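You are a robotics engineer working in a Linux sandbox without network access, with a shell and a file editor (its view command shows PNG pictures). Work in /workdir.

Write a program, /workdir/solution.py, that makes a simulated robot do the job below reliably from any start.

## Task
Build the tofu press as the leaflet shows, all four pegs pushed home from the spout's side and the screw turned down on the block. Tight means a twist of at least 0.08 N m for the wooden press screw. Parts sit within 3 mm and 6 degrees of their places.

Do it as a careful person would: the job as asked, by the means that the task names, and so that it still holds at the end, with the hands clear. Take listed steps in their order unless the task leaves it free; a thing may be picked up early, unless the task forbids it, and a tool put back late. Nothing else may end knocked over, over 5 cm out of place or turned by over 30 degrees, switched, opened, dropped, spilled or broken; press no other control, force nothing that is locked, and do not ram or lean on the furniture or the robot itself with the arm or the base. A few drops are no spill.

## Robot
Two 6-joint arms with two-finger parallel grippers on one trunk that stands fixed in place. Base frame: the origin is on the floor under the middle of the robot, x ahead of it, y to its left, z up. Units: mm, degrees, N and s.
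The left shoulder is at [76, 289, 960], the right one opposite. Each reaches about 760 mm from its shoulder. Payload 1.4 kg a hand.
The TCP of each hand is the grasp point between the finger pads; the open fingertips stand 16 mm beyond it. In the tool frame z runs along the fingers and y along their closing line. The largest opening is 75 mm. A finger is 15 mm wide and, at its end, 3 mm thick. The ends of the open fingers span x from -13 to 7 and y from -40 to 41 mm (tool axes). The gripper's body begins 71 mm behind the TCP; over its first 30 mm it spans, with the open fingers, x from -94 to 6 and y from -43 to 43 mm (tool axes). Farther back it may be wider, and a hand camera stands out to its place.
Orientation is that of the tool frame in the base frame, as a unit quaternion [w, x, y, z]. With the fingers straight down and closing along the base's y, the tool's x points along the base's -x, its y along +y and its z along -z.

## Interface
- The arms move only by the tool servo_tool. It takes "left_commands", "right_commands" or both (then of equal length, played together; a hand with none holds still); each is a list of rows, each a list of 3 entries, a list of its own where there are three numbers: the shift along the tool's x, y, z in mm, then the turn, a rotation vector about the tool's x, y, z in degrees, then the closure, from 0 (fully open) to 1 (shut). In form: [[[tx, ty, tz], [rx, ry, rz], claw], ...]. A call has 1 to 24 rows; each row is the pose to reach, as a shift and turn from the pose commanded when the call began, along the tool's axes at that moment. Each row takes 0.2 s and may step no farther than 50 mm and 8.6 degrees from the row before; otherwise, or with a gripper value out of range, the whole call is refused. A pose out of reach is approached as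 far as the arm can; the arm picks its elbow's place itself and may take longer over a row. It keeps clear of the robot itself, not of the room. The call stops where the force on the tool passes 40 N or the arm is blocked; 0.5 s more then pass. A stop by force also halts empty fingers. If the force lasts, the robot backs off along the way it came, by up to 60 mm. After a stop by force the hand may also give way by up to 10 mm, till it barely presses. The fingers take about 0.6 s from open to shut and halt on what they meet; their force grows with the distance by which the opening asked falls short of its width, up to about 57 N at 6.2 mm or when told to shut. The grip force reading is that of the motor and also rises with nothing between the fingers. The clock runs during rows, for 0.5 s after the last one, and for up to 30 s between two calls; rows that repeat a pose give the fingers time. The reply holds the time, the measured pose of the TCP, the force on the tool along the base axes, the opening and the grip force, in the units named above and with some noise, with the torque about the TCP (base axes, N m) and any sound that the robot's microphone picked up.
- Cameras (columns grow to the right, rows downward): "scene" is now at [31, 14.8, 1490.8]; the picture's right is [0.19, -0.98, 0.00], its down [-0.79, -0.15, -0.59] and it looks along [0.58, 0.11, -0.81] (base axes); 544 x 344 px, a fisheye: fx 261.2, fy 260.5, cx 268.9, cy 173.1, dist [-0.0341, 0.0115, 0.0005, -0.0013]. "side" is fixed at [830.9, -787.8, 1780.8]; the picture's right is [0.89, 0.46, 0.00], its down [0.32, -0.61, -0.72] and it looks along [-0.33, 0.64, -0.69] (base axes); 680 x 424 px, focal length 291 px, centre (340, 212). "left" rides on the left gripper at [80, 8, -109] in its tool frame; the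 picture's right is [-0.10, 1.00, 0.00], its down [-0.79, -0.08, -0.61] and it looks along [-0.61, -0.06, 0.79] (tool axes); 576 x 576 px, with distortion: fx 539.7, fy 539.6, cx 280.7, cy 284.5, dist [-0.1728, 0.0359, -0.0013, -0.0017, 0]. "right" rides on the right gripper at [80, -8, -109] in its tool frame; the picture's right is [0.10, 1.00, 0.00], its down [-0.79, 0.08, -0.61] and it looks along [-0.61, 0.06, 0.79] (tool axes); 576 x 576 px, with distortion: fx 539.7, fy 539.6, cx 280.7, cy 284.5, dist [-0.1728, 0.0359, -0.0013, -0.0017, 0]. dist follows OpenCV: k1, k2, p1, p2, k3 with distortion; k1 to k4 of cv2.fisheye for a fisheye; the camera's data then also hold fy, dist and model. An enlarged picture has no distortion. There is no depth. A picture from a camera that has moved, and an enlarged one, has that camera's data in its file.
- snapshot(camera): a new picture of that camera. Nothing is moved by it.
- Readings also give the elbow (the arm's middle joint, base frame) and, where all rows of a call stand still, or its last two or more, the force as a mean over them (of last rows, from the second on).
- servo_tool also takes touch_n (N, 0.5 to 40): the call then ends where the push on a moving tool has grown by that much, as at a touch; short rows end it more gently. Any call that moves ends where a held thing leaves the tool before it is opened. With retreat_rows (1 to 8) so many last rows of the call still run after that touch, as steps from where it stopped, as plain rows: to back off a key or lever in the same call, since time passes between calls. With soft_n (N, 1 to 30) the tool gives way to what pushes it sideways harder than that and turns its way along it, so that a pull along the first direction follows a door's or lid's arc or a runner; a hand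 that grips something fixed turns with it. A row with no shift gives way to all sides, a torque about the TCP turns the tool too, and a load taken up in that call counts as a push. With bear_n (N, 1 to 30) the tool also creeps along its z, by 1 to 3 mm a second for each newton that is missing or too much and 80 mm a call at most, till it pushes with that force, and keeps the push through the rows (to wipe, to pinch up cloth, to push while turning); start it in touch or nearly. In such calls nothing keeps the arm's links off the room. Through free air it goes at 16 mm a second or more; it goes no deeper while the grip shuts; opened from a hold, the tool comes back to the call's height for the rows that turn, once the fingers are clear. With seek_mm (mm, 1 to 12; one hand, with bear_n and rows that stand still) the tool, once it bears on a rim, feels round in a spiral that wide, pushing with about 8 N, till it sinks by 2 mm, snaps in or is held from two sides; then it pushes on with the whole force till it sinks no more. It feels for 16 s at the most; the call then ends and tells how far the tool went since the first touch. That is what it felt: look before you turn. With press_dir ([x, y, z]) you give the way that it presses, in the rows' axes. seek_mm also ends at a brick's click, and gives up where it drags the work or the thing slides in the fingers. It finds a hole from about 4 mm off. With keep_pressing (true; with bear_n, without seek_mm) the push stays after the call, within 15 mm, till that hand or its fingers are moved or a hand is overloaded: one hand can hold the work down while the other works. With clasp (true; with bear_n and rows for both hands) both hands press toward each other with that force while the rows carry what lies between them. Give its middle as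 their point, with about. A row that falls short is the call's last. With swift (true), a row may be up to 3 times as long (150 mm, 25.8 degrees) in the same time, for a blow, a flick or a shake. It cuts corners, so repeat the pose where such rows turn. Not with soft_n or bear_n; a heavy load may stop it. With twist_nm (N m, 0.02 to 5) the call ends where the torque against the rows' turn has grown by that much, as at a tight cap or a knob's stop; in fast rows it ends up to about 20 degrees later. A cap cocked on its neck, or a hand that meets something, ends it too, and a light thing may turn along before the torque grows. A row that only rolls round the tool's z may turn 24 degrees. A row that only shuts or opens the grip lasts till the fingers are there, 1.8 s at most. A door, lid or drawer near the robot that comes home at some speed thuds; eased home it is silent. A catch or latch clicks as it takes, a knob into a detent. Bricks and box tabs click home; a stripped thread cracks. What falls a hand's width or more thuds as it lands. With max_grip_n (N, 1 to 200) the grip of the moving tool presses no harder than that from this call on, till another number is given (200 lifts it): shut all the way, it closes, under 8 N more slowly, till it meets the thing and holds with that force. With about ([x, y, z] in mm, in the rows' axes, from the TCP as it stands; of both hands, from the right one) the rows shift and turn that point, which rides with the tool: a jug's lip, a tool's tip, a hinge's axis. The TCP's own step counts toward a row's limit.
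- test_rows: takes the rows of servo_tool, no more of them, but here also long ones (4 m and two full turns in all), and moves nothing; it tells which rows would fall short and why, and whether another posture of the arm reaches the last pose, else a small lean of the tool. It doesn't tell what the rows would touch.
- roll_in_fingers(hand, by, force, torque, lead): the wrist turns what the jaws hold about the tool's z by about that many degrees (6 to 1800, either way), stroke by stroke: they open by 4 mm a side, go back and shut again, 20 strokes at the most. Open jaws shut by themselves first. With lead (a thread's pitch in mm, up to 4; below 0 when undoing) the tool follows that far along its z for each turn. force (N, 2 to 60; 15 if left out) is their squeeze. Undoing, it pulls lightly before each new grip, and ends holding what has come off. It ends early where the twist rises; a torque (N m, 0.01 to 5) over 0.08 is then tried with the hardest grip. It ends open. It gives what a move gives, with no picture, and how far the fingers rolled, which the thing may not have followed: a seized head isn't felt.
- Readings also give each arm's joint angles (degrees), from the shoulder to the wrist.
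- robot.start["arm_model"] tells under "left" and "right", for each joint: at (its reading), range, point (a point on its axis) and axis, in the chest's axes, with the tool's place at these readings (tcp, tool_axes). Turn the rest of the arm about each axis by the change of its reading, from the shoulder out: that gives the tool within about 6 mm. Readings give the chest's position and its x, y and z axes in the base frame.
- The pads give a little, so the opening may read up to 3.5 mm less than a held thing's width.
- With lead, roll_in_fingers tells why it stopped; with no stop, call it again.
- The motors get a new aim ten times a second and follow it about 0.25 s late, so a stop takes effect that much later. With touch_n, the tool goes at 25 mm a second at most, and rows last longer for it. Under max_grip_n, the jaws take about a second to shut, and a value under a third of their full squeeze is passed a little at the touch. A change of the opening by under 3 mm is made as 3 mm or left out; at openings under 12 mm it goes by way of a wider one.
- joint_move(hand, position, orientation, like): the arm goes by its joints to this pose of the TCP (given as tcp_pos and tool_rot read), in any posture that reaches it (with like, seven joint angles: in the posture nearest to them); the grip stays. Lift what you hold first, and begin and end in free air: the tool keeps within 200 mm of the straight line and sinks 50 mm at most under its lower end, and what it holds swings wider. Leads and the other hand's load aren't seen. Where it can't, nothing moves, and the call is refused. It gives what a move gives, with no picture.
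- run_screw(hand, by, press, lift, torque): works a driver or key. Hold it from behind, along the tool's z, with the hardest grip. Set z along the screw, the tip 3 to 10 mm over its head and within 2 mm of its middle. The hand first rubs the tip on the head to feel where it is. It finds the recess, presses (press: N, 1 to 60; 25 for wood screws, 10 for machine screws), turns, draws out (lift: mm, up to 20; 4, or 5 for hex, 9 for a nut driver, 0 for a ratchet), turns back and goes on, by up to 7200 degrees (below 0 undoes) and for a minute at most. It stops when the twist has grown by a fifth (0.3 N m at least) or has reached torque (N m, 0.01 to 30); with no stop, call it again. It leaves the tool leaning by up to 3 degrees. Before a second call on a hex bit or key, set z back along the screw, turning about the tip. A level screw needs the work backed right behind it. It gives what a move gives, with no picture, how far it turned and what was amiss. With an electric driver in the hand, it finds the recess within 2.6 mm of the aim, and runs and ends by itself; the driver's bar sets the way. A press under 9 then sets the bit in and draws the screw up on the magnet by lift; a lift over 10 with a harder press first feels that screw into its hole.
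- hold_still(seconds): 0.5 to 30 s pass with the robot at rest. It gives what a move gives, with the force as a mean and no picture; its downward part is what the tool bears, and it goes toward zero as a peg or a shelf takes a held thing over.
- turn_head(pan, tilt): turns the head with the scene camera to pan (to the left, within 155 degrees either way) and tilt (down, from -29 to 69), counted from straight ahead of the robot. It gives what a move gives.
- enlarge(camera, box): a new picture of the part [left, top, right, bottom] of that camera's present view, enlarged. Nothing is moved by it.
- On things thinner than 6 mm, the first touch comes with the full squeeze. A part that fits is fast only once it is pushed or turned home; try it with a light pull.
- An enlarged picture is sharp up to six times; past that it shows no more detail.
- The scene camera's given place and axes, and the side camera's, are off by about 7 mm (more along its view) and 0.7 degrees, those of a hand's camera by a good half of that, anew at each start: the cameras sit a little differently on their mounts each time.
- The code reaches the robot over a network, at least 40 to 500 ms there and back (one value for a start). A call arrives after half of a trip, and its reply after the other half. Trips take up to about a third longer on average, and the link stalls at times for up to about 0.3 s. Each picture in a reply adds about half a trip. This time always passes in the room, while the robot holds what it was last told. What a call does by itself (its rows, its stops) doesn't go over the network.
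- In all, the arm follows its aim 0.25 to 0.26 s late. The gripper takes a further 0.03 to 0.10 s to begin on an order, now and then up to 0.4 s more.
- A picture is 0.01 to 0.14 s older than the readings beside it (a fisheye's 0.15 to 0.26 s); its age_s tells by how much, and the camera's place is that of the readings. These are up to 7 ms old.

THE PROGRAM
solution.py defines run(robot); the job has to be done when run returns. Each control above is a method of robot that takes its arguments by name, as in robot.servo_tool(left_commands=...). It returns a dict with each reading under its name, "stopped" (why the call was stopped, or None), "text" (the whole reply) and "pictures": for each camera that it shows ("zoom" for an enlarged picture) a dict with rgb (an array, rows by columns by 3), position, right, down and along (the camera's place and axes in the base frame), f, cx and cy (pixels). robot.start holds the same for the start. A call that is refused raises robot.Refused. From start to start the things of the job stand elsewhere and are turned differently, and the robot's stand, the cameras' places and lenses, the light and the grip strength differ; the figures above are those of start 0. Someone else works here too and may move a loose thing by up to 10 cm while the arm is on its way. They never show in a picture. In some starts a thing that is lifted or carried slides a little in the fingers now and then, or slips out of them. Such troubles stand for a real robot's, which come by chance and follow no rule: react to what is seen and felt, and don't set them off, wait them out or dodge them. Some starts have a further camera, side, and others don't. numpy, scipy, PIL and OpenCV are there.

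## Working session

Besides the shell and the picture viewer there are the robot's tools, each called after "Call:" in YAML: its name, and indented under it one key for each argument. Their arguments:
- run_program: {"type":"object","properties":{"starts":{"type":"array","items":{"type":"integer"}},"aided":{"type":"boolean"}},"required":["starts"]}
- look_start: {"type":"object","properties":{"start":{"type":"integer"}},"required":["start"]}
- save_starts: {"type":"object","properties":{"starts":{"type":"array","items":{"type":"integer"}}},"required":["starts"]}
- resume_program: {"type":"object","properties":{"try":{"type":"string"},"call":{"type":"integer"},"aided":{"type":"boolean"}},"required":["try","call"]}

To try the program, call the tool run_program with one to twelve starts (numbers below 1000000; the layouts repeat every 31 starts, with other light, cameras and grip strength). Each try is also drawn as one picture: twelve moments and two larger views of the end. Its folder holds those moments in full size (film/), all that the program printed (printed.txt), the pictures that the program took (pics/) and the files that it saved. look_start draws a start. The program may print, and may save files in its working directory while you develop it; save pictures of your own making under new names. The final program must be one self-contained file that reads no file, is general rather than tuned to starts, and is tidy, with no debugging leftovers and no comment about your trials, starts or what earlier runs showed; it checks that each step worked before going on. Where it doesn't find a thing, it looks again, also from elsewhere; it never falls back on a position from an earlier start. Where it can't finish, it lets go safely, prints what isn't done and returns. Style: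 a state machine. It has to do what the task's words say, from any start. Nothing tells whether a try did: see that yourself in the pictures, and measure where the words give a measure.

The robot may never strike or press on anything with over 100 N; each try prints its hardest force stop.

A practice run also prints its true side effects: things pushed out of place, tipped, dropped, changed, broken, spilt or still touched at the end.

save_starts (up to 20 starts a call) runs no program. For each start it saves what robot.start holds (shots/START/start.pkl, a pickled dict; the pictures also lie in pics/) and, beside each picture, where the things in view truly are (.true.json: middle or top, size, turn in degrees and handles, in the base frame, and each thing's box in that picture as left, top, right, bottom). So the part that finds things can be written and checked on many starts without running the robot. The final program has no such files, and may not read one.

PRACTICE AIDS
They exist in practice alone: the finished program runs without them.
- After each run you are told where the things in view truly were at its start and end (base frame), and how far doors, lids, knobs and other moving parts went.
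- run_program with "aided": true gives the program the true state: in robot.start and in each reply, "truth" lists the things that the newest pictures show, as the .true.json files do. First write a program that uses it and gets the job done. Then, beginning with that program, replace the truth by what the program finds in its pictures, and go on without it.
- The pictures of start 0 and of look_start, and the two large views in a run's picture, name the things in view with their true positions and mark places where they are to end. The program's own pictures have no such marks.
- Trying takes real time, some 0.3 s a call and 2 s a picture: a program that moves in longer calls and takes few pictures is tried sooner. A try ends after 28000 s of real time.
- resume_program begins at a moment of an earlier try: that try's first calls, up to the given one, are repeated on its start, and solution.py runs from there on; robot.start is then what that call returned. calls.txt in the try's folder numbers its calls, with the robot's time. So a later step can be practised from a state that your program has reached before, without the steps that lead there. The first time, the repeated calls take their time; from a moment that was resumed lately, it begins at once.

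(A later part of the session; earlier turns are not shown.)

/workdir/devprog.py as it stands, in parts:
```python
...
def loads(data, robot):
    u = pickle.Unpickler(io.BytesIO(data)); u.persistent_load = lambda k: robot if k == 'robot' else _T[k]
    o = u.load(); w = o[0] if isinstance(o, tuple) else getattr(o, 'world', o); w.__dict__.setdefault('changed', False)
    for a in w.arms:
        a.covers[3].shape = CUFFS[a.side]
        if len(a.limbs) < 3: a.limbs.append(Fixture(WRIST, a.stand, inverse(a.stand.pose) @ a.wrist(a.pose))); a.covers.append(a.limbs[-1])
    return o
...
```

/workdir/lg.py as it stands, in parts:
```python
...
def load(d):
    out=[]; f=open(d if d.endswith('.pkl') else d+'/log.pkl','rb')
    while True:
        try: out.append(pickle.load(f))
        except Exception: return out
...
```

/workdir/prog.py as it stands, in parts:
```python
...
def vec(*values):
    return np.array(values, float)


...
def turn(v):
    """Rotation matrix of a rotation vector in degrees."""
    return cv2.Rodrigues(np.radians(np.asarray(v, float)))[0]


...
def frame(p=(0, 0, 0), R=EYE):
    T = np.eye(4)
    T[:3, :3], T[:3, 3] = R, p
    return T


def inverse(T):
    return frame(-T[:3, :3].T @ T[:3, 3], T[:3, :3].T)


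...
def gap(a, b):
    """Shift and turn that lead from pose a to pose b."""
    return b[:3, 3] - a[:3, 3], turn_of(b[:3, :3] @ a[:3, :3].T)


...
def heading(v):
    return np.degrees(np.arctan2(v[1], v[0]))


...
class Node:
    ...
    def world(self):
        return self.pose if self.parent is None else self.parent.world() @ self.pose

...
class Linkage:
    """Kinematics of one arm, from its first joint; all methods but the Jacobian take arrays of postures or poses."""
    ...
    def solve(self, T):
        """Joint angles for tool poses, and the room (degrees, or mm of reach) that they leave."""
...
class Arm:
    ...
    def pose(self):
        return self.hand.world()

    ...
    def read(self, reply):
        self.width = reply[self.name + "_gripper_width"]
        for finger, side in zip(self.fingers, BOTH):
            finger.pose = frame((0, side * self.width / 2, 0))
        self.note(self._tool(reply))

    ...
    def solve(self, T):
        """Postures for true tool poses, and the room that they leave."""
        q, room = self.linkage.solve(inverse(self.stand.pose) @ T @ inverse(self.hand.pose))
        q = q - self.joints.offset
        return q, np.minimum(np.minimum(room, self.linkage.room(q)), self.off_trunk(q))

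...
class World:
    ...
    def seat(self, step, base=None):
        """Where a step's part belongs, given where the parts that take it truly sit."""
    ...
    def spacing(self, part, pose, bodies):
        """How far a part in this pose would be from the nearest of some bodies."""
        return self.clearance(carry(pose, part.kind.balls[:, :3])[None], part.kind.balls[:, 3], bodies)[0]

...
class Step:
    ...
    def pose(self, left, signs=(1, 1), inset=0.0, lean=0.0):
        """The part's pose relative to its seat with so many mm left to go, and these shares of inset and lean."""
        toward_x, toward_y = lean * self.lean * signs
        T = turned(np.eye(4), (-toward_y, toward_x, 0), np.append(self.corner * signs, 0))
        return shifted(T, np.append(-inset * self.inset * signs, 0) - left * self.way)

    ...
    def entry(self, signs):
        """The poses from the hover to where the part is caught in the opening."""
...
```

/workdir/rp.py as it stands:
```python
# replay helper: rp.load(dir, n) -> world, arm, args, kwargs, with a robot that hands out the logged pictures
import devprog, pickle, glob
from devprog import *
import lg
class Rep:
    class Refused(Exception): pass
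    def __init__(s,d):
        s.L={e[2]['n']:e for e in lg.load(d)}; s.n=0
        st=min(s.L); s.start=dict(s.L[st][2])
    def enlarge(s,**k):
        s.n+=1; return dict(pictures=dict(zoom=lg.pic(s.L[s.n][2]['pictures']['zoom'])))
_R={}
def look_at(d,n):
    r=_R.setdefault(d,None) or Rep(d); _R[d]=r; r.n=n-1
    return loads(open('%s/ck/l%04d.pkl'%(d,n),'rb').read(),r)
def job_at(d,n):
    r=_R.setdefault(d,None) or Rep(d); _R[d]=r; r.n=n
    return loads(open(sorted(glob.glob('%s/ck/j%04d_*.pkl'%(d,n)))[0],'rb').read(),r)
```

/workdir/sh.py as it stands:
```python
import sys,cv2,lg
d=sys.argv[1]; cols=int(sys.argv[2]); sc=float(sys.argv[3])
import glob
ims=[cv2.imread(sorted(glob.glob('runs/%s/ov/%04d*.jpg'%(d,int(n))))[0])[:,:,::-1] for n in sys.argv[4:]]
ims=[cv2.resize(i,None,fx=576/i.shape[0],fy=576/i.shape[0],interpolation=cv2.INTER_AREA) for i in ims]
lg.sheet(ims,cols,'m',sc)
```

View /workdir/runs/024_start133/film.png

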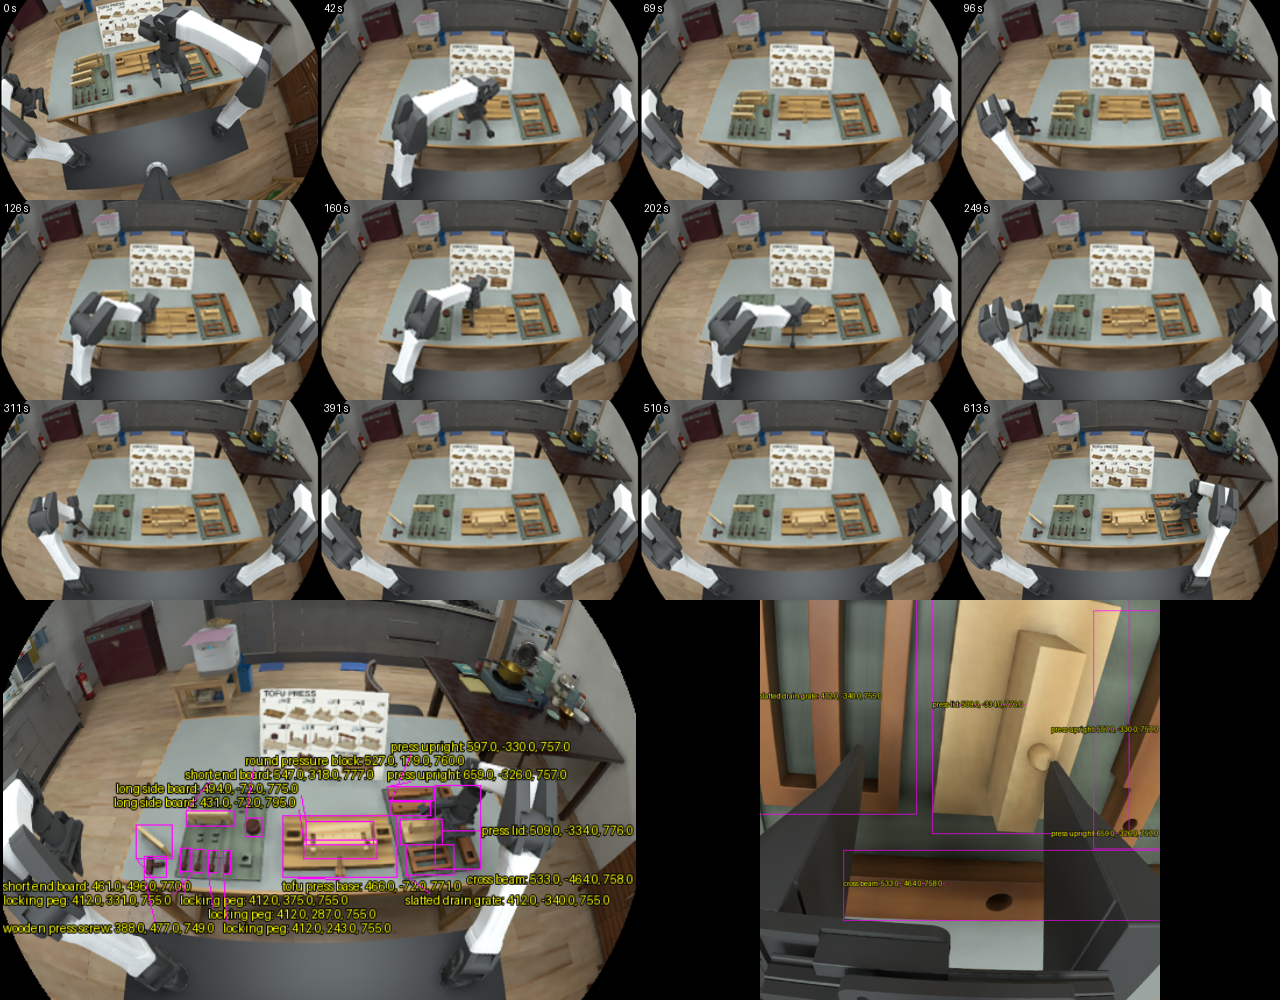

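```bash
cd /workdir; awk '$1>=126 && $1<=196' runs/024_start133/dev.txt | sed 's/ bias \[[^]]*\]//' | cut -c1-190; python sh.py 024_start133 5 0.52 $(awk '$1>=128 && $1<=196 && $3=="look" {print $1}' runs/024_start133/dev.txt | head -30)
```

```text
 126  242.8   look left 0.2s left:51 end:66 end:58 hand [-0.1  0.  -0.5][-0.1  0.1 -0.2] | 
 126  242.8 CHOOSE
 126  242.8 PLAN end board left cost 2.8 w12 [473.5 474.5 784.6] [ 0.8  0.  -0.6] step 2 (1, 1) 0
 126  242.8 FETCH
 127  247.6     move l 16 err [1.4 0.2 1.2] [-0.2 -0.2 -0.2]  F [ 0.5 -0.7 -0.2]  w 32.0
 128  247.6   look left 0.2s left:55 end:67 end:76 hand [-1.1  0.7 -0.7][-0.2  0.2  0.2] | end b[-3.1 -0.1  0. ][-0.   0.  -0.3]
 129  249.2     move l 1 err [ 0.9 -0.2 -0.5] [-0.1 -0.1  0.1]  F [-0.8  0.2  0.2]  w 32.0
 130  249.2   look left 0.2s left:59 end:68 end:82 hand [-0.2 -0.  -0.1][-0.2  0.1  0. ] | 
 131  252.0     move l 7 err [-0.2 -0.2  0.6] [-0.   0.1 -0.2]  F [-1.   1.   0.5]  w 32.0
 132  253.1   jaws (0,) -> 10.9 hand [0.2 0.8 0.2][ 0.  -0.1 -0. ]
 133  255.0     move l 5 err [3.4 1.5 2.3] [ 0.4 -0.7  0. ]  F [ 0.4  0.8 -1. ]  w 10.9
 134  255.0   look left 0.1s left:64 end:71 end:72 hand [-1.2  0.8 -0.1][-0.   0.   0.1] | 
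 134  255.0 FIT
 136  263.4     move l 30 err [-0.5  1.  -0. ] [-0.1 -0.1  0.3]  F [-1.3  1.9 -0.9]  w 10.9
 137  263.4   look left 0.2s right:74 uprig:81 uprig:86 long:87 end:63 hand [-1.6 -1.3 -1. ][ 0.1  0.2 -0.2] | 
 138  265.6     move l 3 err [-1.   0.7  0.8] [-0.1 -0.1 -0.1]  F [ 1.7 -2.3 -0.2]  w 10.9
 139  265.6   look left 0.2s right:70 base:79 uprig:82 uprig:83 long:91 end:64 hand [ 0.8  0.2 -0.4][0.1 0.  0.1] | 
 140  265.6   look head 0.2s right:85 base:71 grate:82 uprig:91 uprig:97 lid:83 long:83  | 
 140  265.6   OBSERVE rel [ 0.5 -1.7 66.3] [-12.1  -0.6   0.1] tips [ 0.5 -1.6 65.8]
 140  265.6 TROUBLE: the end board has shifted in the fingers
 140  265.6 TROUBLE
 140  265.6 RECOVER
 140  265.6 PUT_DOWN
 142  278.2     move l 31 err [-1.9 -0.4 -1.9] [-0.   0.8  0.2]  F [-1.4 -0.7 -0.5]  w 10.9
 143  278.2   look left 0.2s end:72 screw:47 hand [ 1.4 -0.1  0.8][ 0.  -0.2 -0.1] | 
 144  280.4     move l 4 err [ 0.1 -1.  -1.1] [-0.1  0.4 -0.1]  F [-0.2  0.2 -0.7]  w 10.9
 145  281.9     move l 3 err [4.3 1.  3.5] [ 0.5 -1.2 -0. ]  F [-1.6  0.4  0.9]  w 10.9
 147  284.1   jaws (np.float64(32.0),) -> 32.0 hand [0.1 0.1 0.1][ 0.1 -0.1 -0. ]
 148  286.2     move l 6 err [1.8 1.  0.3] [-0.4 -0.4 -0.2]  F [-0.3  0.1  0.7]  w 32.0
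 149  286.2   look left 0.1s end:79 screw:51 hand [0.3 0.7 0.8][ 0.1 -0.1  0.1] | 
 149  286.2 RECOVER
 151  289.8     move l 6 err [3.  1.  0.7] [-0.3 -0.5 -0.3]  F [-0.1  0.7  0.1]  w 32.0
 152  294.2     move l 17 err [0.4 1.6 0.8] [ 0.5 -0.3  0.2]  F [-0.6  0.2 -1.6]  w 32.0
 156  294.2   survey 4s missing [] moved []
 156  294.2 INSPECT
 157  294.2   look head 0.2s right:85 base:79 grate:83 uprig:86 uprig:82 lid:80 long:85 long:85  | 
 158  294.2   look head 0.2s left:93 base:81 long:81 long:89  | 
 158  294.2 STATE pegs []  tight False
 158  294.2 CHOOSE
 158  294.2 PLAN end board left cost 3.2 w12 [432.5 497.9 787.7] [ 0.4  0.7 -0.6] step 2 (1, 1) 0
 158  294.2 FETCH
 159  305.4     move l 20 err [ 0.9 -0.3 -1. ] [-0.2  0.1 -0.1]  F [ 1.8  0.2 -1. ]  w 32.0
 160  305.4   look left 0.1s end:87 screw:57 hand [ 1.  -0.7  0.6][-0.1 -0.1 -0.1] | 
 161  306.9     move l 1 err [ 0.2 -0.6 -0.9] [-0.   0.  -0.1]  F [-0.6  0.1  0.5]  w 32.0
 162  306.9   look left 0.1s end:80 screw:55 hand [0.5 0.6 0.2][ 0.1  0.1 -0. ] | 
 163  309.6     move l 7 err [-0.5  0.2  0.3] [0.3 0.1 0.1]  F [-0.2 -0.2  0.3]  w 32.0
 164  310.9   jaws (0,) -> 10.9 hand [ 0.2 -0.5 -0.1][-0.  -0.   0.1]
 165  312.8     move l 5 err [2.1 1.1 2. ] [ 0.2 -0.6 -0. ]  F [ 0.   0.6 -0.3]  w 10.9
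 166  312.8   look left 0.1s end:73 screw:39 hand [1.  0.2 0.4][-0.1  0.  -0. ] | 
 166  312.8 FIT
 168  321.2     move l 30 err [-1.8  0.2  2.8] [-0.2  0.3 -0.2]  F [ 2.4 -3.7 -0.4]  w 10.9
 169  321.2   look left 0.2s right:77 uprig:82 uprig:90 long:91 end:70 hand [ 2.   1.7 -1. ][0.  0.1 0.2] | 
 170  323.3     move l 4 err [-1.7  0.9 -3. ] [ 0.4  0.3 -0.1]  F [ 0.5  1.  -1.3]  w 10.9
 171  323.3   look left 0.1s right:73 base:81 uprig:84 uprig:84 long:91 long:96 end:73 hand [1.6 1.1 0.4][ 0.1 -0.   0.1] | 
 172  323.3   look head 0.2s right:86 base:67 grate:81 uprig:84 uprig:97 lid:83 long:79  | 
 172  323.3   OBSERVE rel [-0.8 -0.6 62.8] [-11.5   0.1   0. ] tips [-0.8 -0.7 61.5]
 173  325.4     move l 1 err [-0.1  0.3  1.1] [ 0.   0.1 -0. ]  F [-1.4  3.3 -1.7]  w 10.9
 173  325.4   ALIGN rel [-0.5 -2.8 66.3] [-12.    0.1  -0.1] tips [-0.4 -3.  64.9]
 174  329.2     move l 15 err [ 1.7 -2.6  2.4] [-0.6 -0.6  0.1]  F [ 1.  -3.3  2.5]  w 10.9
 174  329.2   ENTER rel [ 1.6 -3.8 54.8] [-0.7 -0.6  0. ] tips [ 1.6 -3.7 55.5]
 175  330.6     move l 2 err [ 5.7 -3.7 15.6] [-2.3 -1.9  0.3] push [-0. -0. -0.] F [0.7 0.8 0.3]  w 10.9
 175  330.6   PRESS rel [ 7.1 -5.9 62.4] [-2.4 -1.8  0.3] tips [ 7.  -5.5 64.4]
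 176  330.6   look left 0.2s right:75 base:58 uprig:80 uprig:83 long:52 end:75 hand [-1.5 -0.   0. ][-0.   0.1  0. ] | 
 177  330.6   look head 0.2s right:90 base:65 grate:84 lid:86 long:68 end:55  | 
 177  330.6   OBSERVE rel [ 5.2 -5.3 62.5] [-2.4 -1.9  0.6] tips [ 5.1 -4.6 64.6]
 178  334.6     move l 11 err [ -4.5   1.8 -13.4] [0.7 1.4 0. ] push [-0.  -0.  -1.6] F [-0.5  1.1 -0.4]  w 10.9
 178  334.6   PRESS rel [-5.   3.2 48.7] [0.8 1.4 0.1] tips [-5.   3.3 47. ]
 179  335.9     move l 2 err [1.  0.1 7.8] [-0.5 -0.5  0.2] push [-0. -0. -0.] F [-2.1  5.  -2.3]  w 10.9
 179  335.9   PRESS rel [ 1.6 -0.5 49.3] [-0.6 -0.5  0.2] tips [ 1.6 -0.3 49.9]
 180  335.9   look left 0.5s right:66 base:61 uprig:83 uprig:87 long:85 long:74 end:58 hand [-0.2  4.5 -6.4][0.8 0.5 0.3] | 
 181  335.9   look head 0.6s right:88 base:66 grate:80 lid:85 long!0 end!11  | 
 181  335.9   OBSERVE rel [ 0.5  5.3 43. ] [ 0.3 -0.2  0.6] tips [ 0.4  6.  43.3]
 182  340.9     move l 12 err [ -5.    2.4 -18.1] [0.9 1.9 0. ] push [-0.  -0.  -1.6] F [ 1.1 -0.7  1.4]  w 10.9
 182  340.9   PRESS rel [-6.7  1.9 23.2] [ 0.9  1.9 -0.1] tips [-6.7  1.8 21.1]
 183  340.9   look left 0.9s base!35 uprig!15 uprig!14 long!30 long!20 end:74 hand [ 0.5 -0.   0.3][ 0.  -0.  -0.1] | 
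 184  340.9   look head 1.3s base:43 long!11 end:42  | 
 185  340.9   look head 0.5s right:92 base:77 grate:81 lid:85 long!5 end!37  | 
 185  340.9   OBSERVE rel [-6.   1.4 23.7] [ 0.8  1.9 -0.1] tips [-6.1  1.2 21.4]
 186  347.7     move l 11 err [-2.2 -0.1  4. ] [-0.  -0.3  0.1] push [-0. -0. -0.] F [ 0.   0.  -0.9]  w 10.9
 186  347.7   PRESS rel [-0.7  0.6 28. ] [-0.1 -0.3  0. ] tips [-0.7  0.6 28.4]
 187  350.4     move l 9 err [-2.1  0.8  2. ] [-0.3  0.1 -0.1] push [-0. -0. -0.] F [ 0.2  0.3 -1.1]  w 10.9
 187  350.4   PRESS rel [-1.1  1.3 25.5] [-0.3  0.1 -0.1] tips [-1.1  1.2 25.4]
 188  351.9     move l 3 err [2.2 1.8 5.5] [-0.  -0.3  0.2] push [-0. -0. -0.] F [-2.   2.9  0.7]  w 10.9
 188  351.9   PRESS rel [ 3.5  2.4 24.6] [-0.  -0.3  0.2] tips [ 3.5  2.6 25. ]
 189  354.8     move l 10 err [-0.9 -0.1  1.8] [-0.1 -0.3 -0.1] push [-0. -0. -0.] F [-0.6  0.4  0.2]  w 10.9
 189  354.8   PRESS rel [-0.7  1.2 25.3] [-0.1 -0.3 -0.2] tips [-0.7  1.  25.6]
 190  356.3     move l 3 err [1.4 2.  5.7] [-0.1 -0.2  0.5] push [-0. -0. -0.] F [-0.1  0.2  1.3]  w 10.9
 190  356.3   PRESS rel [ 1.7  3.3 24.7] [-0.2 -0.2  0.5] tips [ 1.6  3.8 24.9]
 191  359.2     move l 10 err [-0.5  1.4  2. ] [ 0.  -0.3  0. ] push [-0. -0. -0.] F [-0.5  0.2 -0.3]  w 10.9
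 191  359.2   PRESS rel [ 1.8  2.4 25.5] [ 0.  -0.3  0. ] tips [ 1.8  2.4 25.9]
 192  360.7     move l 3 err [0.4 1.5 5.2] [ 0.  -0.1  0.1] push [-0. -0. -0.] F [-2.   1.8  1.9]  w 10.9
 192  360.7   PRESS rel [ 2.5  2.4 24.2] [ 0.  -0.1  0.1] tips [ 2.5  2.4 24.2]
 193  360.7   look left 1.1s base:67 uprig:82 uprig:85 long!11 long!25 end:78 right:58 hand [ 1.9 -1.7  6.7][-0.5 -0.5 -0. ] | 
 194  360.7   look head 0.3s right:91 base:78 grate:78 lid:87 long!0 end:73  | base[-0.9  0.2  0. ][-0.   0.   0.2]
 194  360.7   OBSERVE rel [ 4.6  0.1 30.6] [-0.3 -0.4 -0.1] tips [ 4.6 -0.1 31.1]
 194  360.7   CROSS rel [ 4.6  0.1 30.6] [-0.3 -0.4 -0.1] tips [ 4.6 -0.1 31.1]
 195  365.0     move l 7 err [-0.1 -0.3 -2.3] [-0.3 -0.2 -0. ]  F [-2.4  3.3 -0.7]  w 10.9
 195  365.0   WITHDRAW rel [-0.2 -0.2 59.4] [-0.2 -0.1  0. ] tips [-0.2 -0.2 59.5]
 195  365.0 TROUBLE: the end board does not go in
 195  365.0 TROUBLE
 195  365.0 RECOVER
 195  365.0 PUT_DOWN
```

View /workdir/pics/m.png

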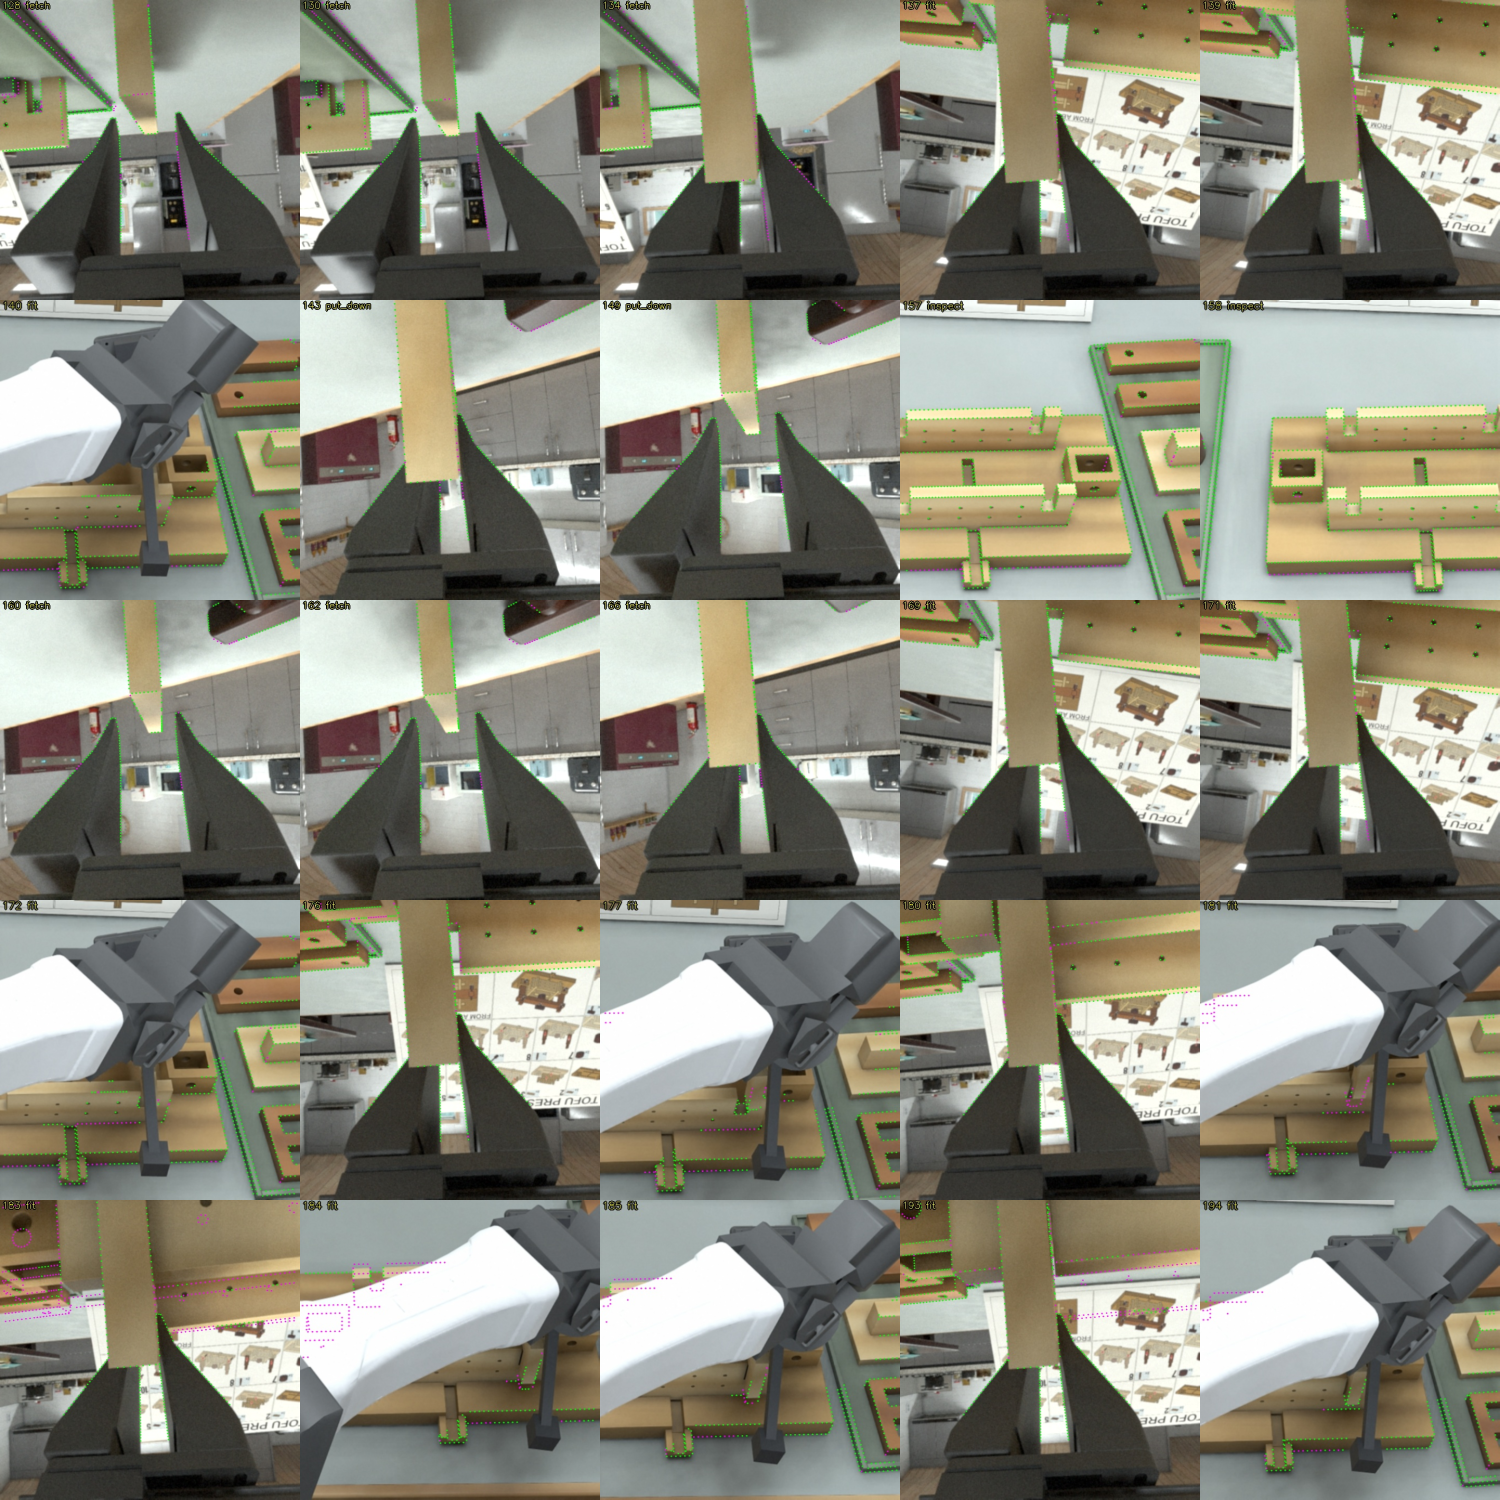

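```bash
cd /workdir; cat > j5.py <<'E'
import sys,lg
from prog import *
np.set_printoptions(precision=1,suppress=True,linewidth=220)
L=lg.load('runs/'+sys.argv[1]); a,b=int(sys.argv[2]),int(sys.argv[3]); name=sys.argv[4]; side={'left':-1,'right':1}[name]
st=L[0][2]; root=vec(*st['chest position'])+vec(60,-300*side,0); K=Linkage(side)
def tool(r):
    w,x,y,z=r[name+'_tool_rot']; return frame(vec(*r[name+'_tcp_pos'])-root,Rotation.from_quat([x,y,z,w]).as_matrix())
C=tool(st)
for n,kw,r,dt in L:
    if n=='joint_move' and kw['hand']==name:
        w,x,y,z=kw['orientation']; C=frame(vec(*kw['position'])-root,Rotation.from_quat([x,y,z,w]).as_matrix())
    if n=='servo_tool' and name+'_commands' in kw:
        rows=[C@frame(t,turn(v)) for t,v,c in kw[name+'_commands']]; C=rows[-1]
        if a<=r['n']<=b:
            q,room=K.solve(np.array(rows)); rq=np.array(r[name+'_joint angles'])[[0,1,3,4,5,6]]; m=K.solve(tool(r))
            print(r['n'],len(rows),'aim',q[-1],'room %.1f'%room[-1],'read',rq,'solved',m[0][1:4],'%.1f'%m[1],'err',*gap(C,tool(r)))
            if len(sys.argv)>5: print('     ',q[:,1],'\n     ',q[:,2])
E
python j5.py 024_start133 168 192 left; python j5.py 024_start133 175 182 left v
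```

```text
168 7 aim [ 51.1  52.4  58.2  30.5 122.5  44.4] room 38.3 read [ 51.1  52.1  58.9  30.7 122.   44.4] solved [52.1 59.  30.7] 39.6 err [-3.3  1.2 -2.5] [ 0.3  0.7 -0.3]
170 5 aim [ 51.2  53.4  58.6  29.2 122.2  44.4] room 39.1 read [ 51.3  53.5  59.5  29.3 122.1  44.3] solved [53.5 59.5 29.3] 40.6 err [-3.9  2.  -7.2] [ 0.8  0.8 -0.3]
173 2 aim [ 51.2  53.6  58.1  29.5 122.   44.4] room 38.1 read [ 51.3  53.6  58.5  29.9 121.8  44.3] solved [53.6 58.6 29.9] 38.9 err [-2.8  1.7 -4.2] [ 0.6  0.7 -0.3]
174 16 aim [ 53.5  70.7  25.8  52.8 129.1  41.4] room 2.9 read [ 53.6  70.9  25.7  52.4 128.9  41.3] solved [70.9 25.8 52.3] 2.8 err [-0.4 -2.1 -2.1] [-0.2 -0.  -0.2]
175 3 aim [ 53.   69.1  28.7  50.5 128.8  41. ] room 4.4 read [ 53.3  68.3  30.2  48.5 129.   41.5] solved [68.1 30.6 48.3] 5.5 err [-0.3 -4.8  2.5] [-1.2 -0.9  0.1]
178 12 aim [ 53.6  74.7  18.8  58.4 127.7  41.4] room 0.5 read [ 53.3  74.1  19.6  57.9 127.9  41.5] solved [73.9 20.  57.6] 0.8 err [2.9 1.8 1.8] [-0.2 -0.3  0.4]
179 3 aim [ 53.3  69.6  28.8  49.6 129.1  40.6] room 4.5 read [ 53.3  69.8  29.3  49.9 128.7  41. ] solved [69.6 29.7 49.8] 5.0 err [-2.8  1.1 -5.7] [0.2 0.9 0. ]
182 13 aim [ 53.8  73.9  25.5  52.8 127.5  41.3] room 2.7 read [ 53.5  73.4  25.6  52.  127.5  41.4] solved [73.6 25.3 52.2] 2.6 err [ 4.6 -0.7  5. ] [-1.1 -0.6  0.4]
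186 12 aim [ 53.6  69.2  32.7  45.1 128.9  41. ] room 7.1 read [ 53.5  69.2  34.2  45.1 128.6  40.7] solved [69.3 34.  45.3] 8.1 err [-2.7  5.2 -9.4] [ 1.4  1.2 -0.2]
187 10 aim [ 53.6  69.3  32.8  45.1 129.   41.1] room 7.1 read [ 53.3  69.   35.1  44.6 128.3  40.8] solved [68.9 35.4 44.4] 9.2 err [ -2.6   6.  -11.5] [ 1.2  1.5 -0.3]
188 4 aim [ 52.8  71.5  32.5  45.1 129.   40.3] room 6.9 read [ 53.1  69.9  33.8  44.8 128.5  40.4] solved [70.  33.6 44.9] 7.7 err [-2.8 -3.3  9.1] [-0.9 -0.1 -0.4]
189 11 aim [ 53.7  68.6  34.2  44.4 129.   41.2] room 8.2 read [ 53.4  68.9  35.6  44.1 128.5  40.6] solved [68.7 36.  43.8] 9.7 err [ -1.4   5.1 -11.6] [ 1.3  1.1 -0.4]
190 4 aim [ 52.8  70.9  33.8  44.5 128.3  41.2] room 7.9 read [ 53.1  69.1  35.2  44.3 128.5  40.9] solved [69.3 34.9 44.6] 8.8 err [-2.7 -1.  10.1] [-0.  -0.4 -0.4]
191 11 aim [ 53.5  69.5  32.3  45.2 128.9  41. ] room 6.7 read [ 53.2  69.4  34.5  44.6 128.6  40.5] solved [69.4 34.5 44.6] 8.4 err [ -1.    6.7 -11.5] [ 1.5  1.1 -0.2]
192 4 aim [ 53.1  71.8  32.   45.3 128.3  41. ] room 6.5 read [ 53.1  70.   33.4  45.2 128.4  40.4] solved [70.1 33.3 45.3] 7.5 err [-0.2  1.8  9.6] [ 0.1 -0.3 -0.3]
175 3 aim [ 53.   69.1  28.7  50.5 128.8  41. ] room 4.4 read [ 53.3  68.3  30.2  48.5 129.   41.5] solved [68.1 30.6 48.3] 5.5 err [-0.3 -4.8  2.5] [-1.2 -0.9  0.1]
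      [69.4 69.1 69.1] 
      [27.4 28.7 28.7]
178 12 aim [ 53.6  74.7  18.8  58.4 127.7  41.4] room 0.5 read [ 53.3  74.1  19.6  57.9 127.9  41.5] solved [73.9 20.  57.6] 0.8 err [2.9 1.8 1.8] [-0.2 -0.3  0.4]
      [73.3 74.7 71.8 73.8 74.6 75.3 73.2 74.7 74.8 74.7 74.7 74.7] 
      [21.4 18.8 26.1 20.5 18.8 18.8 23.2 18.8 18.8 18.8 18.8 18.8]
179 3 aim [ 53.3  69.6  28.8  49.6 129.1  40.6] room 4.5 read [ 53.3  69.8  29.3  49.9 128.7  41. ] solved [69.6 29.7 49.8] 5.0 err [-2.8  1.1 -5.7] [0.2 0.9 0. ]
      [70.7 69.6 69.6] 
      [25.4 28.8 28.8]
182 13 aim [ 53.8  73.9  25.5  52.8 127.5  41.3] room 2.7 read [ 53.5  73.4  25.6  52.  127.5  41.4] solved [73.6 25.3 52.2] 2.6 err [ 4.6 -0.7  5. ] [-1.1 -0.6  0.4]
      [72.5 74.  75.4 70.7 71.9 74.9 72.6 71.6 76.6 76.5 75.4 73.9 73.9] 
      [25.7 23.8 21.1 32.  28.2 22.  27.9 30.2 18.8 18.8 22.4 25.5 25.5]
```

```bash
cd /workdir; sed -n '/^class Kind/,$p' src/20_parts.py; cat > j6.py <<'E'
from rp import *
import glob,re
for d in sorted(glob.glob('runs/02[34]_*')):
    for l in open(d+'/dev.txt'):
        if 'PLAN end board' in l and 'step 2' in l:
            n=int(l.split()[0]); job=loads(open(d+'/ck/j%04d_fetch.pkl'%n,'rb').read(),None); m=job.move; s=job.step; w=job.world
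            route=s.entry(m.signs)+[s.pose(0)]; P=np.array([w.seat(s)@T@m.end@m.grip for T in route]); q,room=m.arm.solve(P)
            B=w.base.world()
            print(d[5:],m.arm.name,'cost %.1f room %.0f elbow %.0f'%(m.cost,room.min(),q[:,2].min()),'base',B[:2,3],'%.0f'%heading(B[:3,0]),'z',P[-1,:3,2],'at',(inverse(w.seat(s))@P[-1])[:3,3],'edge %.0f'%np.polyval(w.edge,B[1,3]),'gaps',[round(float(w.spacing(w.base,B,[t]))) for t in w.trays]); break
E
python j6.py
```

```text
class Kind:
    """A shape with its weight, the axes that may be up when it rests, its symmetry and the places to grip it.

    A pinch is (point, closing axis, width); the hand may come to it from any side that the part leaves free.
    """

    def __init__(self, name, shape, ups=(EZ,), spin=(2, 1), weight=0.0, pinches=(), depths=(0, 6, 11), yaws=range(0, 360, 10)):
        self.name, self.shape, self.weight, self.pinches, self.depths = name, shape, weight, pinches, depths
        self.centre = (shape.lo + shape.hi) / 2
        axis, count = spin
        self.turns = np.array([turned(np.eye(4), EYE[axis] * 360 * k / count, self.centre) for k in range(count)])
        self.attitudes, self.balls = self._attitudes(ups, yaws), self._fill(shape)
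        self.probes = shape.corners if count < 3 else self.centre + (shape.corners[[0, -1]] - self.centre) * EYE[axis]

    def _attitudes(self, ups, yaws):
        """The rotations that bring one of these axes up, less those that look like an earlier one."""
        found = []
        for up, yaw in itertools.product(ups, yaws):
            R = turn(yaw * EZ) @ turn(np.degrees(np.arccos(up[2])) * unit(np.cross(up, EZ) + 1e-8 * EX))
            twins = (R @ self.turns[:, :3, :3])[:, None]
            if not found or np.abs(twins - found).max((2, 3)).min() > 0.14 * (len(self.turns) > 2) + 1e-3:
                found.append(R)
        return found

    def leanings(self):
        """Attitudes in which a fallen part may be propped up: rolled about its length, or with an end raised."""
        thin, wide, long = EYE[np.argsort(self.shape.hi - self.shape.lo)]
        ups = [turn(roll * long) @ thin for roll in range(0, 360, 15)]
        ups += [turn(roll * long) @ turn(pitch * wide) @ thin for roll in (0, 180) for pitch in (-28, -14, 14, 28)]
        return self._attitudes(unit(np.array(ups)), range(0, 360, 10))

    @staticmethod
    def _fill(shape):
        """Balls that stand for the part: large ones inside it, and points along its edges."""
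        grid = np.stack(np.meshgrid(*[np.linspace(a + 4, b - 4, int((b - a) / 9) + 2) for a, b in zip(shape.lo, shape.hi)]), -1)
        inner = np.c_[grid.reshape(-1, 3), -shape.distance(grid.reshape(-1, 3))]
        inner, rim = inner[inner[:, 3] > 3], shape.edges[shape.edges[:, 13] % 7 == 0, :3]
        return np.vstack([inner[::len(inner) // 60 + 1], np.c_[rim, np.zeros(len(rim))]])

    def resting(self, R, spot):
        """The pose in which the part rests in this attitude with its middle over a spot."""
        low = ((self.shape.corners - self.centre) @ R[2]).min() - FEET * (self.shape is BASE)
        return frame(spot - low * EZ - R @ self.centre, R)

    def apart(self, a, b):
        """How far the part's corners are from one pose to another, or to the nearest that looks like it."""
        corners = np.c_[self.shape.corners, np.ones(8)].T
        return np.abs((a @ self.turns - b) @ corners).max((1, 2)).min()

    def steady(self, R):
        """Whether the part may be left in this attitude."""
        return self.name in ("long board", "end board", "upright", "beam") and R[2, 2] > -0.5 or R[2] @ self.attitudes[0][2] > 0.9

    def grips(self):
        """Tool poses in the part's frame, with the width and the drawback of each; a peg's head is not to hide its shank."""
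        poses, widths, costs = [], [], []
        for point, axis, width in self.pinches:
            balls = hand_balls(width + 7)
            for sign, angle, depth in itertools.product(BOTH, range(0, 360, 10), self.depths):
                along = turn(EYE[axis] * angle)[:, (axis + 1) % 3]
                T = frame(point - depth * along, np.c_[np.cross(sign * EYE[axis], along), sign * EYE[axis], along])
                if all((self.shape.distance(carry(T, balls[:, :3] - back * EZ)) - balls[:, 3]).min() > 1 for back in (0, 12, 25)):
                    end_on = np.degrees(np.arccos(-unit(carry(T, CAMERA) - point)[0])) if self.shape is PEG else 90
                    poses.append(T)
                    widths.append(width)
                    costs.append(0.12 * depth + 0.015 * length(point - self.centre) + 5 * (width > 60)
                                 + 4 * max(1 - (end_on / 26) ** 2, 0))
        return np.array(poses), np.array(widths), np.array(costs)


SQUARE = range(-24, 25, 3)
KINDS = [
    Kind("left tray", LEFT_TRAY, yaws=SQUARE),
    Kind("right tray", RIGHT_TRAY, yaws=SQUARE),
    Kind("base", BASE, pinches=[(vec(0, s * SOCKET_Y, 46), 1, 49.4) for s in BOTH], yaws=SQUARE),
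    Kind("beam", BEAM, (EZ, EX), (2, 2), 1.7, [(vec(0, y, 12), 0, 42) for y in (0, 25)] + [(vec(0, 25, 11), 2, 22)]),
    Kind("grate", GRATE, (EZ,), (2, 2), 0.8, [(vec(0, y, 8), 0, 14) for y in (0, 14)] + [(vec(0, 57, 8), 1, 14)]),
    Kind("upright", UPRIGHT, (EX, EY, EZ), (2, 2), 0.6,
         [(vec(0, 0, z), 1, 34) for z in (60, 85)] + [(vec(0, 0, z), 0, 20) for z in (65, 95)]),
    Kind("lid", LID, (EZ,), (2, 2), 1.2, [(vec(0, y, 36), 0, 20) for y in (0, 20)]),
    Kind("long board", LONG_BOARD, (EZ, EX, -EZ), (2, 2), 0.9,
         [(vec(0, 86.35, 55), 1, 17.3), (vec(0, 0, 52), 0, 12), (vec(0, 35, 52), 0, 12), (vec(0, 0, 34), 2, 68)]),
    Kind("end board", END_BOARD, (EZ, EY, -EZ), (2, 2), 0.55,
         [(vec(x, 0, 46), 1, 12) for x in (0, 18)] + [(vec(61.35, 0, 12), 0, 17.3), (vec(0, 0, 30), 2, 60)]),
    Kind("screw", SCREW, (EX, EZ, -EZ), (2, 2), 0.2, [(vec(0, 0, 54), 1, 57), (vec(0, 0, 54), 0, 17)]),
    Kind("block", BLOCK, (EZ,), (2, 18), 0.3, [(vec(0, 0, 14), 0, 45.2)]),
    Kind("peg", PEG, (EZ, EX), (0, 24), 0.05, [(vec(11, 0, 0), 1, 16)], (11, 13.5))]
KIND = {kind.name: kind for kind in KINDS}
023_start110 left cost 1.2 room 21 elbow 46 base [463.1 -48.1] -0 z [ 0.6 -0.  -0.8] at [-0.  0. 46.] edge 337 gaps [20, 13]
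023_start20 left cost 0.2 room 42 elbow 63 base [463.5  22.3] -0 z [ 0.5 -0.  -0.9] at [-0.  0. 46.] edge 284 gaps [18, 20]
023_start21 left cost 2.1 room 20 elbow 46 base [462.5 -59.2] 3 z [ 0.9  0.  -0.5] at [18. -0. 46.] edge 316 gaps [20, 20]
023_start22 right cost 2.2 room 44 elbow 121 base [474.5 -93.3] -0 z [ 0.8 -0.  -0.6] at [-8.4  0.  53.1] edge 229 gaps [20, 20]
023_start23 left cost 3.5 room 15 elbow 41 base [463.1 -87.1] -1 z [ 0.8 -0.  -0.6] at [-0. -0. 46.] edge 284 gaps [20, 20]
023_start24 left cost 0.8 room 15 elbow 41 base [468.9 -54.3] -4 z [ 0.6 -0.1 -0.8] at [-0.  0. 46.] edge 337 gaps [20, 16]
023_start25 right cost 4.2 room 41 elbow 129 base [474.2 -88.4] 1 z [ 0.8  0.  -0.6] at [-8.4  0.  53.1] edge 238 gaps [20, 20]
023_start26 left cost 2.5 room 13 elbow 40 base [469.2 -50.2] 1 z [ 0.6  0.  -0.8] at [ 0.  0. 46.] edge 252 gaps [20, 20]
023_start27 left cost 3.5 room 18 elbow 43 base [470.1 -78.5] 1 z [ 0.8 -0.  -0.6] at [13.4  0.  49.9] edge 337 gaps [20, 19]
023_start28 left cost 2.3 room 13 elbow 39 base [464.5 -59.6] -1 z [ 0.6 -0.  -0.8] at [-0. -0. 46.] edge 289 gaps [20, 20]
023_start29 left cost 0.2 room 42 elbow 63 base [464.6  20.8] -1 z [ 0.5 -0.  -0.9] at [ 0.  0. 46.] edge 343 gaps [20, 20]
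023_start30 left cost 3.5 room 20 elbow 46 base [464.9 -85.6] 0 z [ 0.9  0.  -0.5] at [ 8.5 -0.  51.5] edge 325 gaps [20, 20]
024_start124 left cost 3.7 room 13 elbow 40 base [468.1 -78.8] -1 z [ 0.8 -0.  -0.6] at [ 0.  0. 46.] edge 346 gaps [20, 20]
024_start125 left cost 4.5 room 7 elbow 33 base [462.5 -61.1] 1 z [ 0.6  0.  -0.8] at [-18.  -0.  46.] edge 279 gaps [20, 13]
024_start126 left cost 3.3 room 26 elbow 50 base [466.7 -89.9] -3 z [ 0.9 -0.  -0.5] at [ 8.5  0.  51.5] edge 271 gaps [20, 20]
024_start127 left cost 0.2 room 32 elbow 55 base [468.   18.6] -3 z [ 0.5 -0.  -0.9] at [ 0. -0. 46.] edge 335 gaps [17, 20]
024_start128 left cost 0.2 room 26 elbow 51 base [467.5  24.7] -3 z [ 0.3 -0.  -0.9] at [ 0.  0. 46.] edge 330 gaps [17, 20]
024_start129 left cost 2.6 room 10 elbow 36 base [464.3 -87.7] 0 z [ 0.8  0.  -0.6] at [ 0.  0. 46.] edge 291 gaps [20, 20]
024_start130 right cost 1.9 room 40 elbow 131 base [ 467.6 -144.7] 1 z [ 0.8  0.  -0.6] at [-4.6 -0.  49.9] edge 235 gaps [20, 20]
024_start131 left cost 0.2 room 42 elbow 61 base [468.2  27.5] -1 z [ 0.5 -0.  -0.9] at [ 0. -0. 46.] edge 279 gaps [18, 20]
024_start132 left cost 0.2 room 19 elbow 45 base [466.1  57.3] -3 z [ 0.3 -0.  -0.9] at [-0. -0. 46.] edge 316 gaps [20, 20]
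024_start133 left cost 2.8 room 7 elbow 32 base [465.6 -60.8] 2 z [ 0.8  0.  -0.6] at [-0. -0. 46.] edge 322 gaps [20, 15]
024_start134 left cost 4.1 room 12 elbow 38 base [466.  -56.7] 2 z [ 0.8  0.  -0.6] at [18.  0. 46.] edge 272 gaps [20, 20]
024_start30 left cost 3.5 room 16 elbow 43 base [466.7 -85.7] 0 z [ 0.9  0.  -0.5] at [ 8.5 -0.  51.5] edge 324 gaps [20, 20]
```

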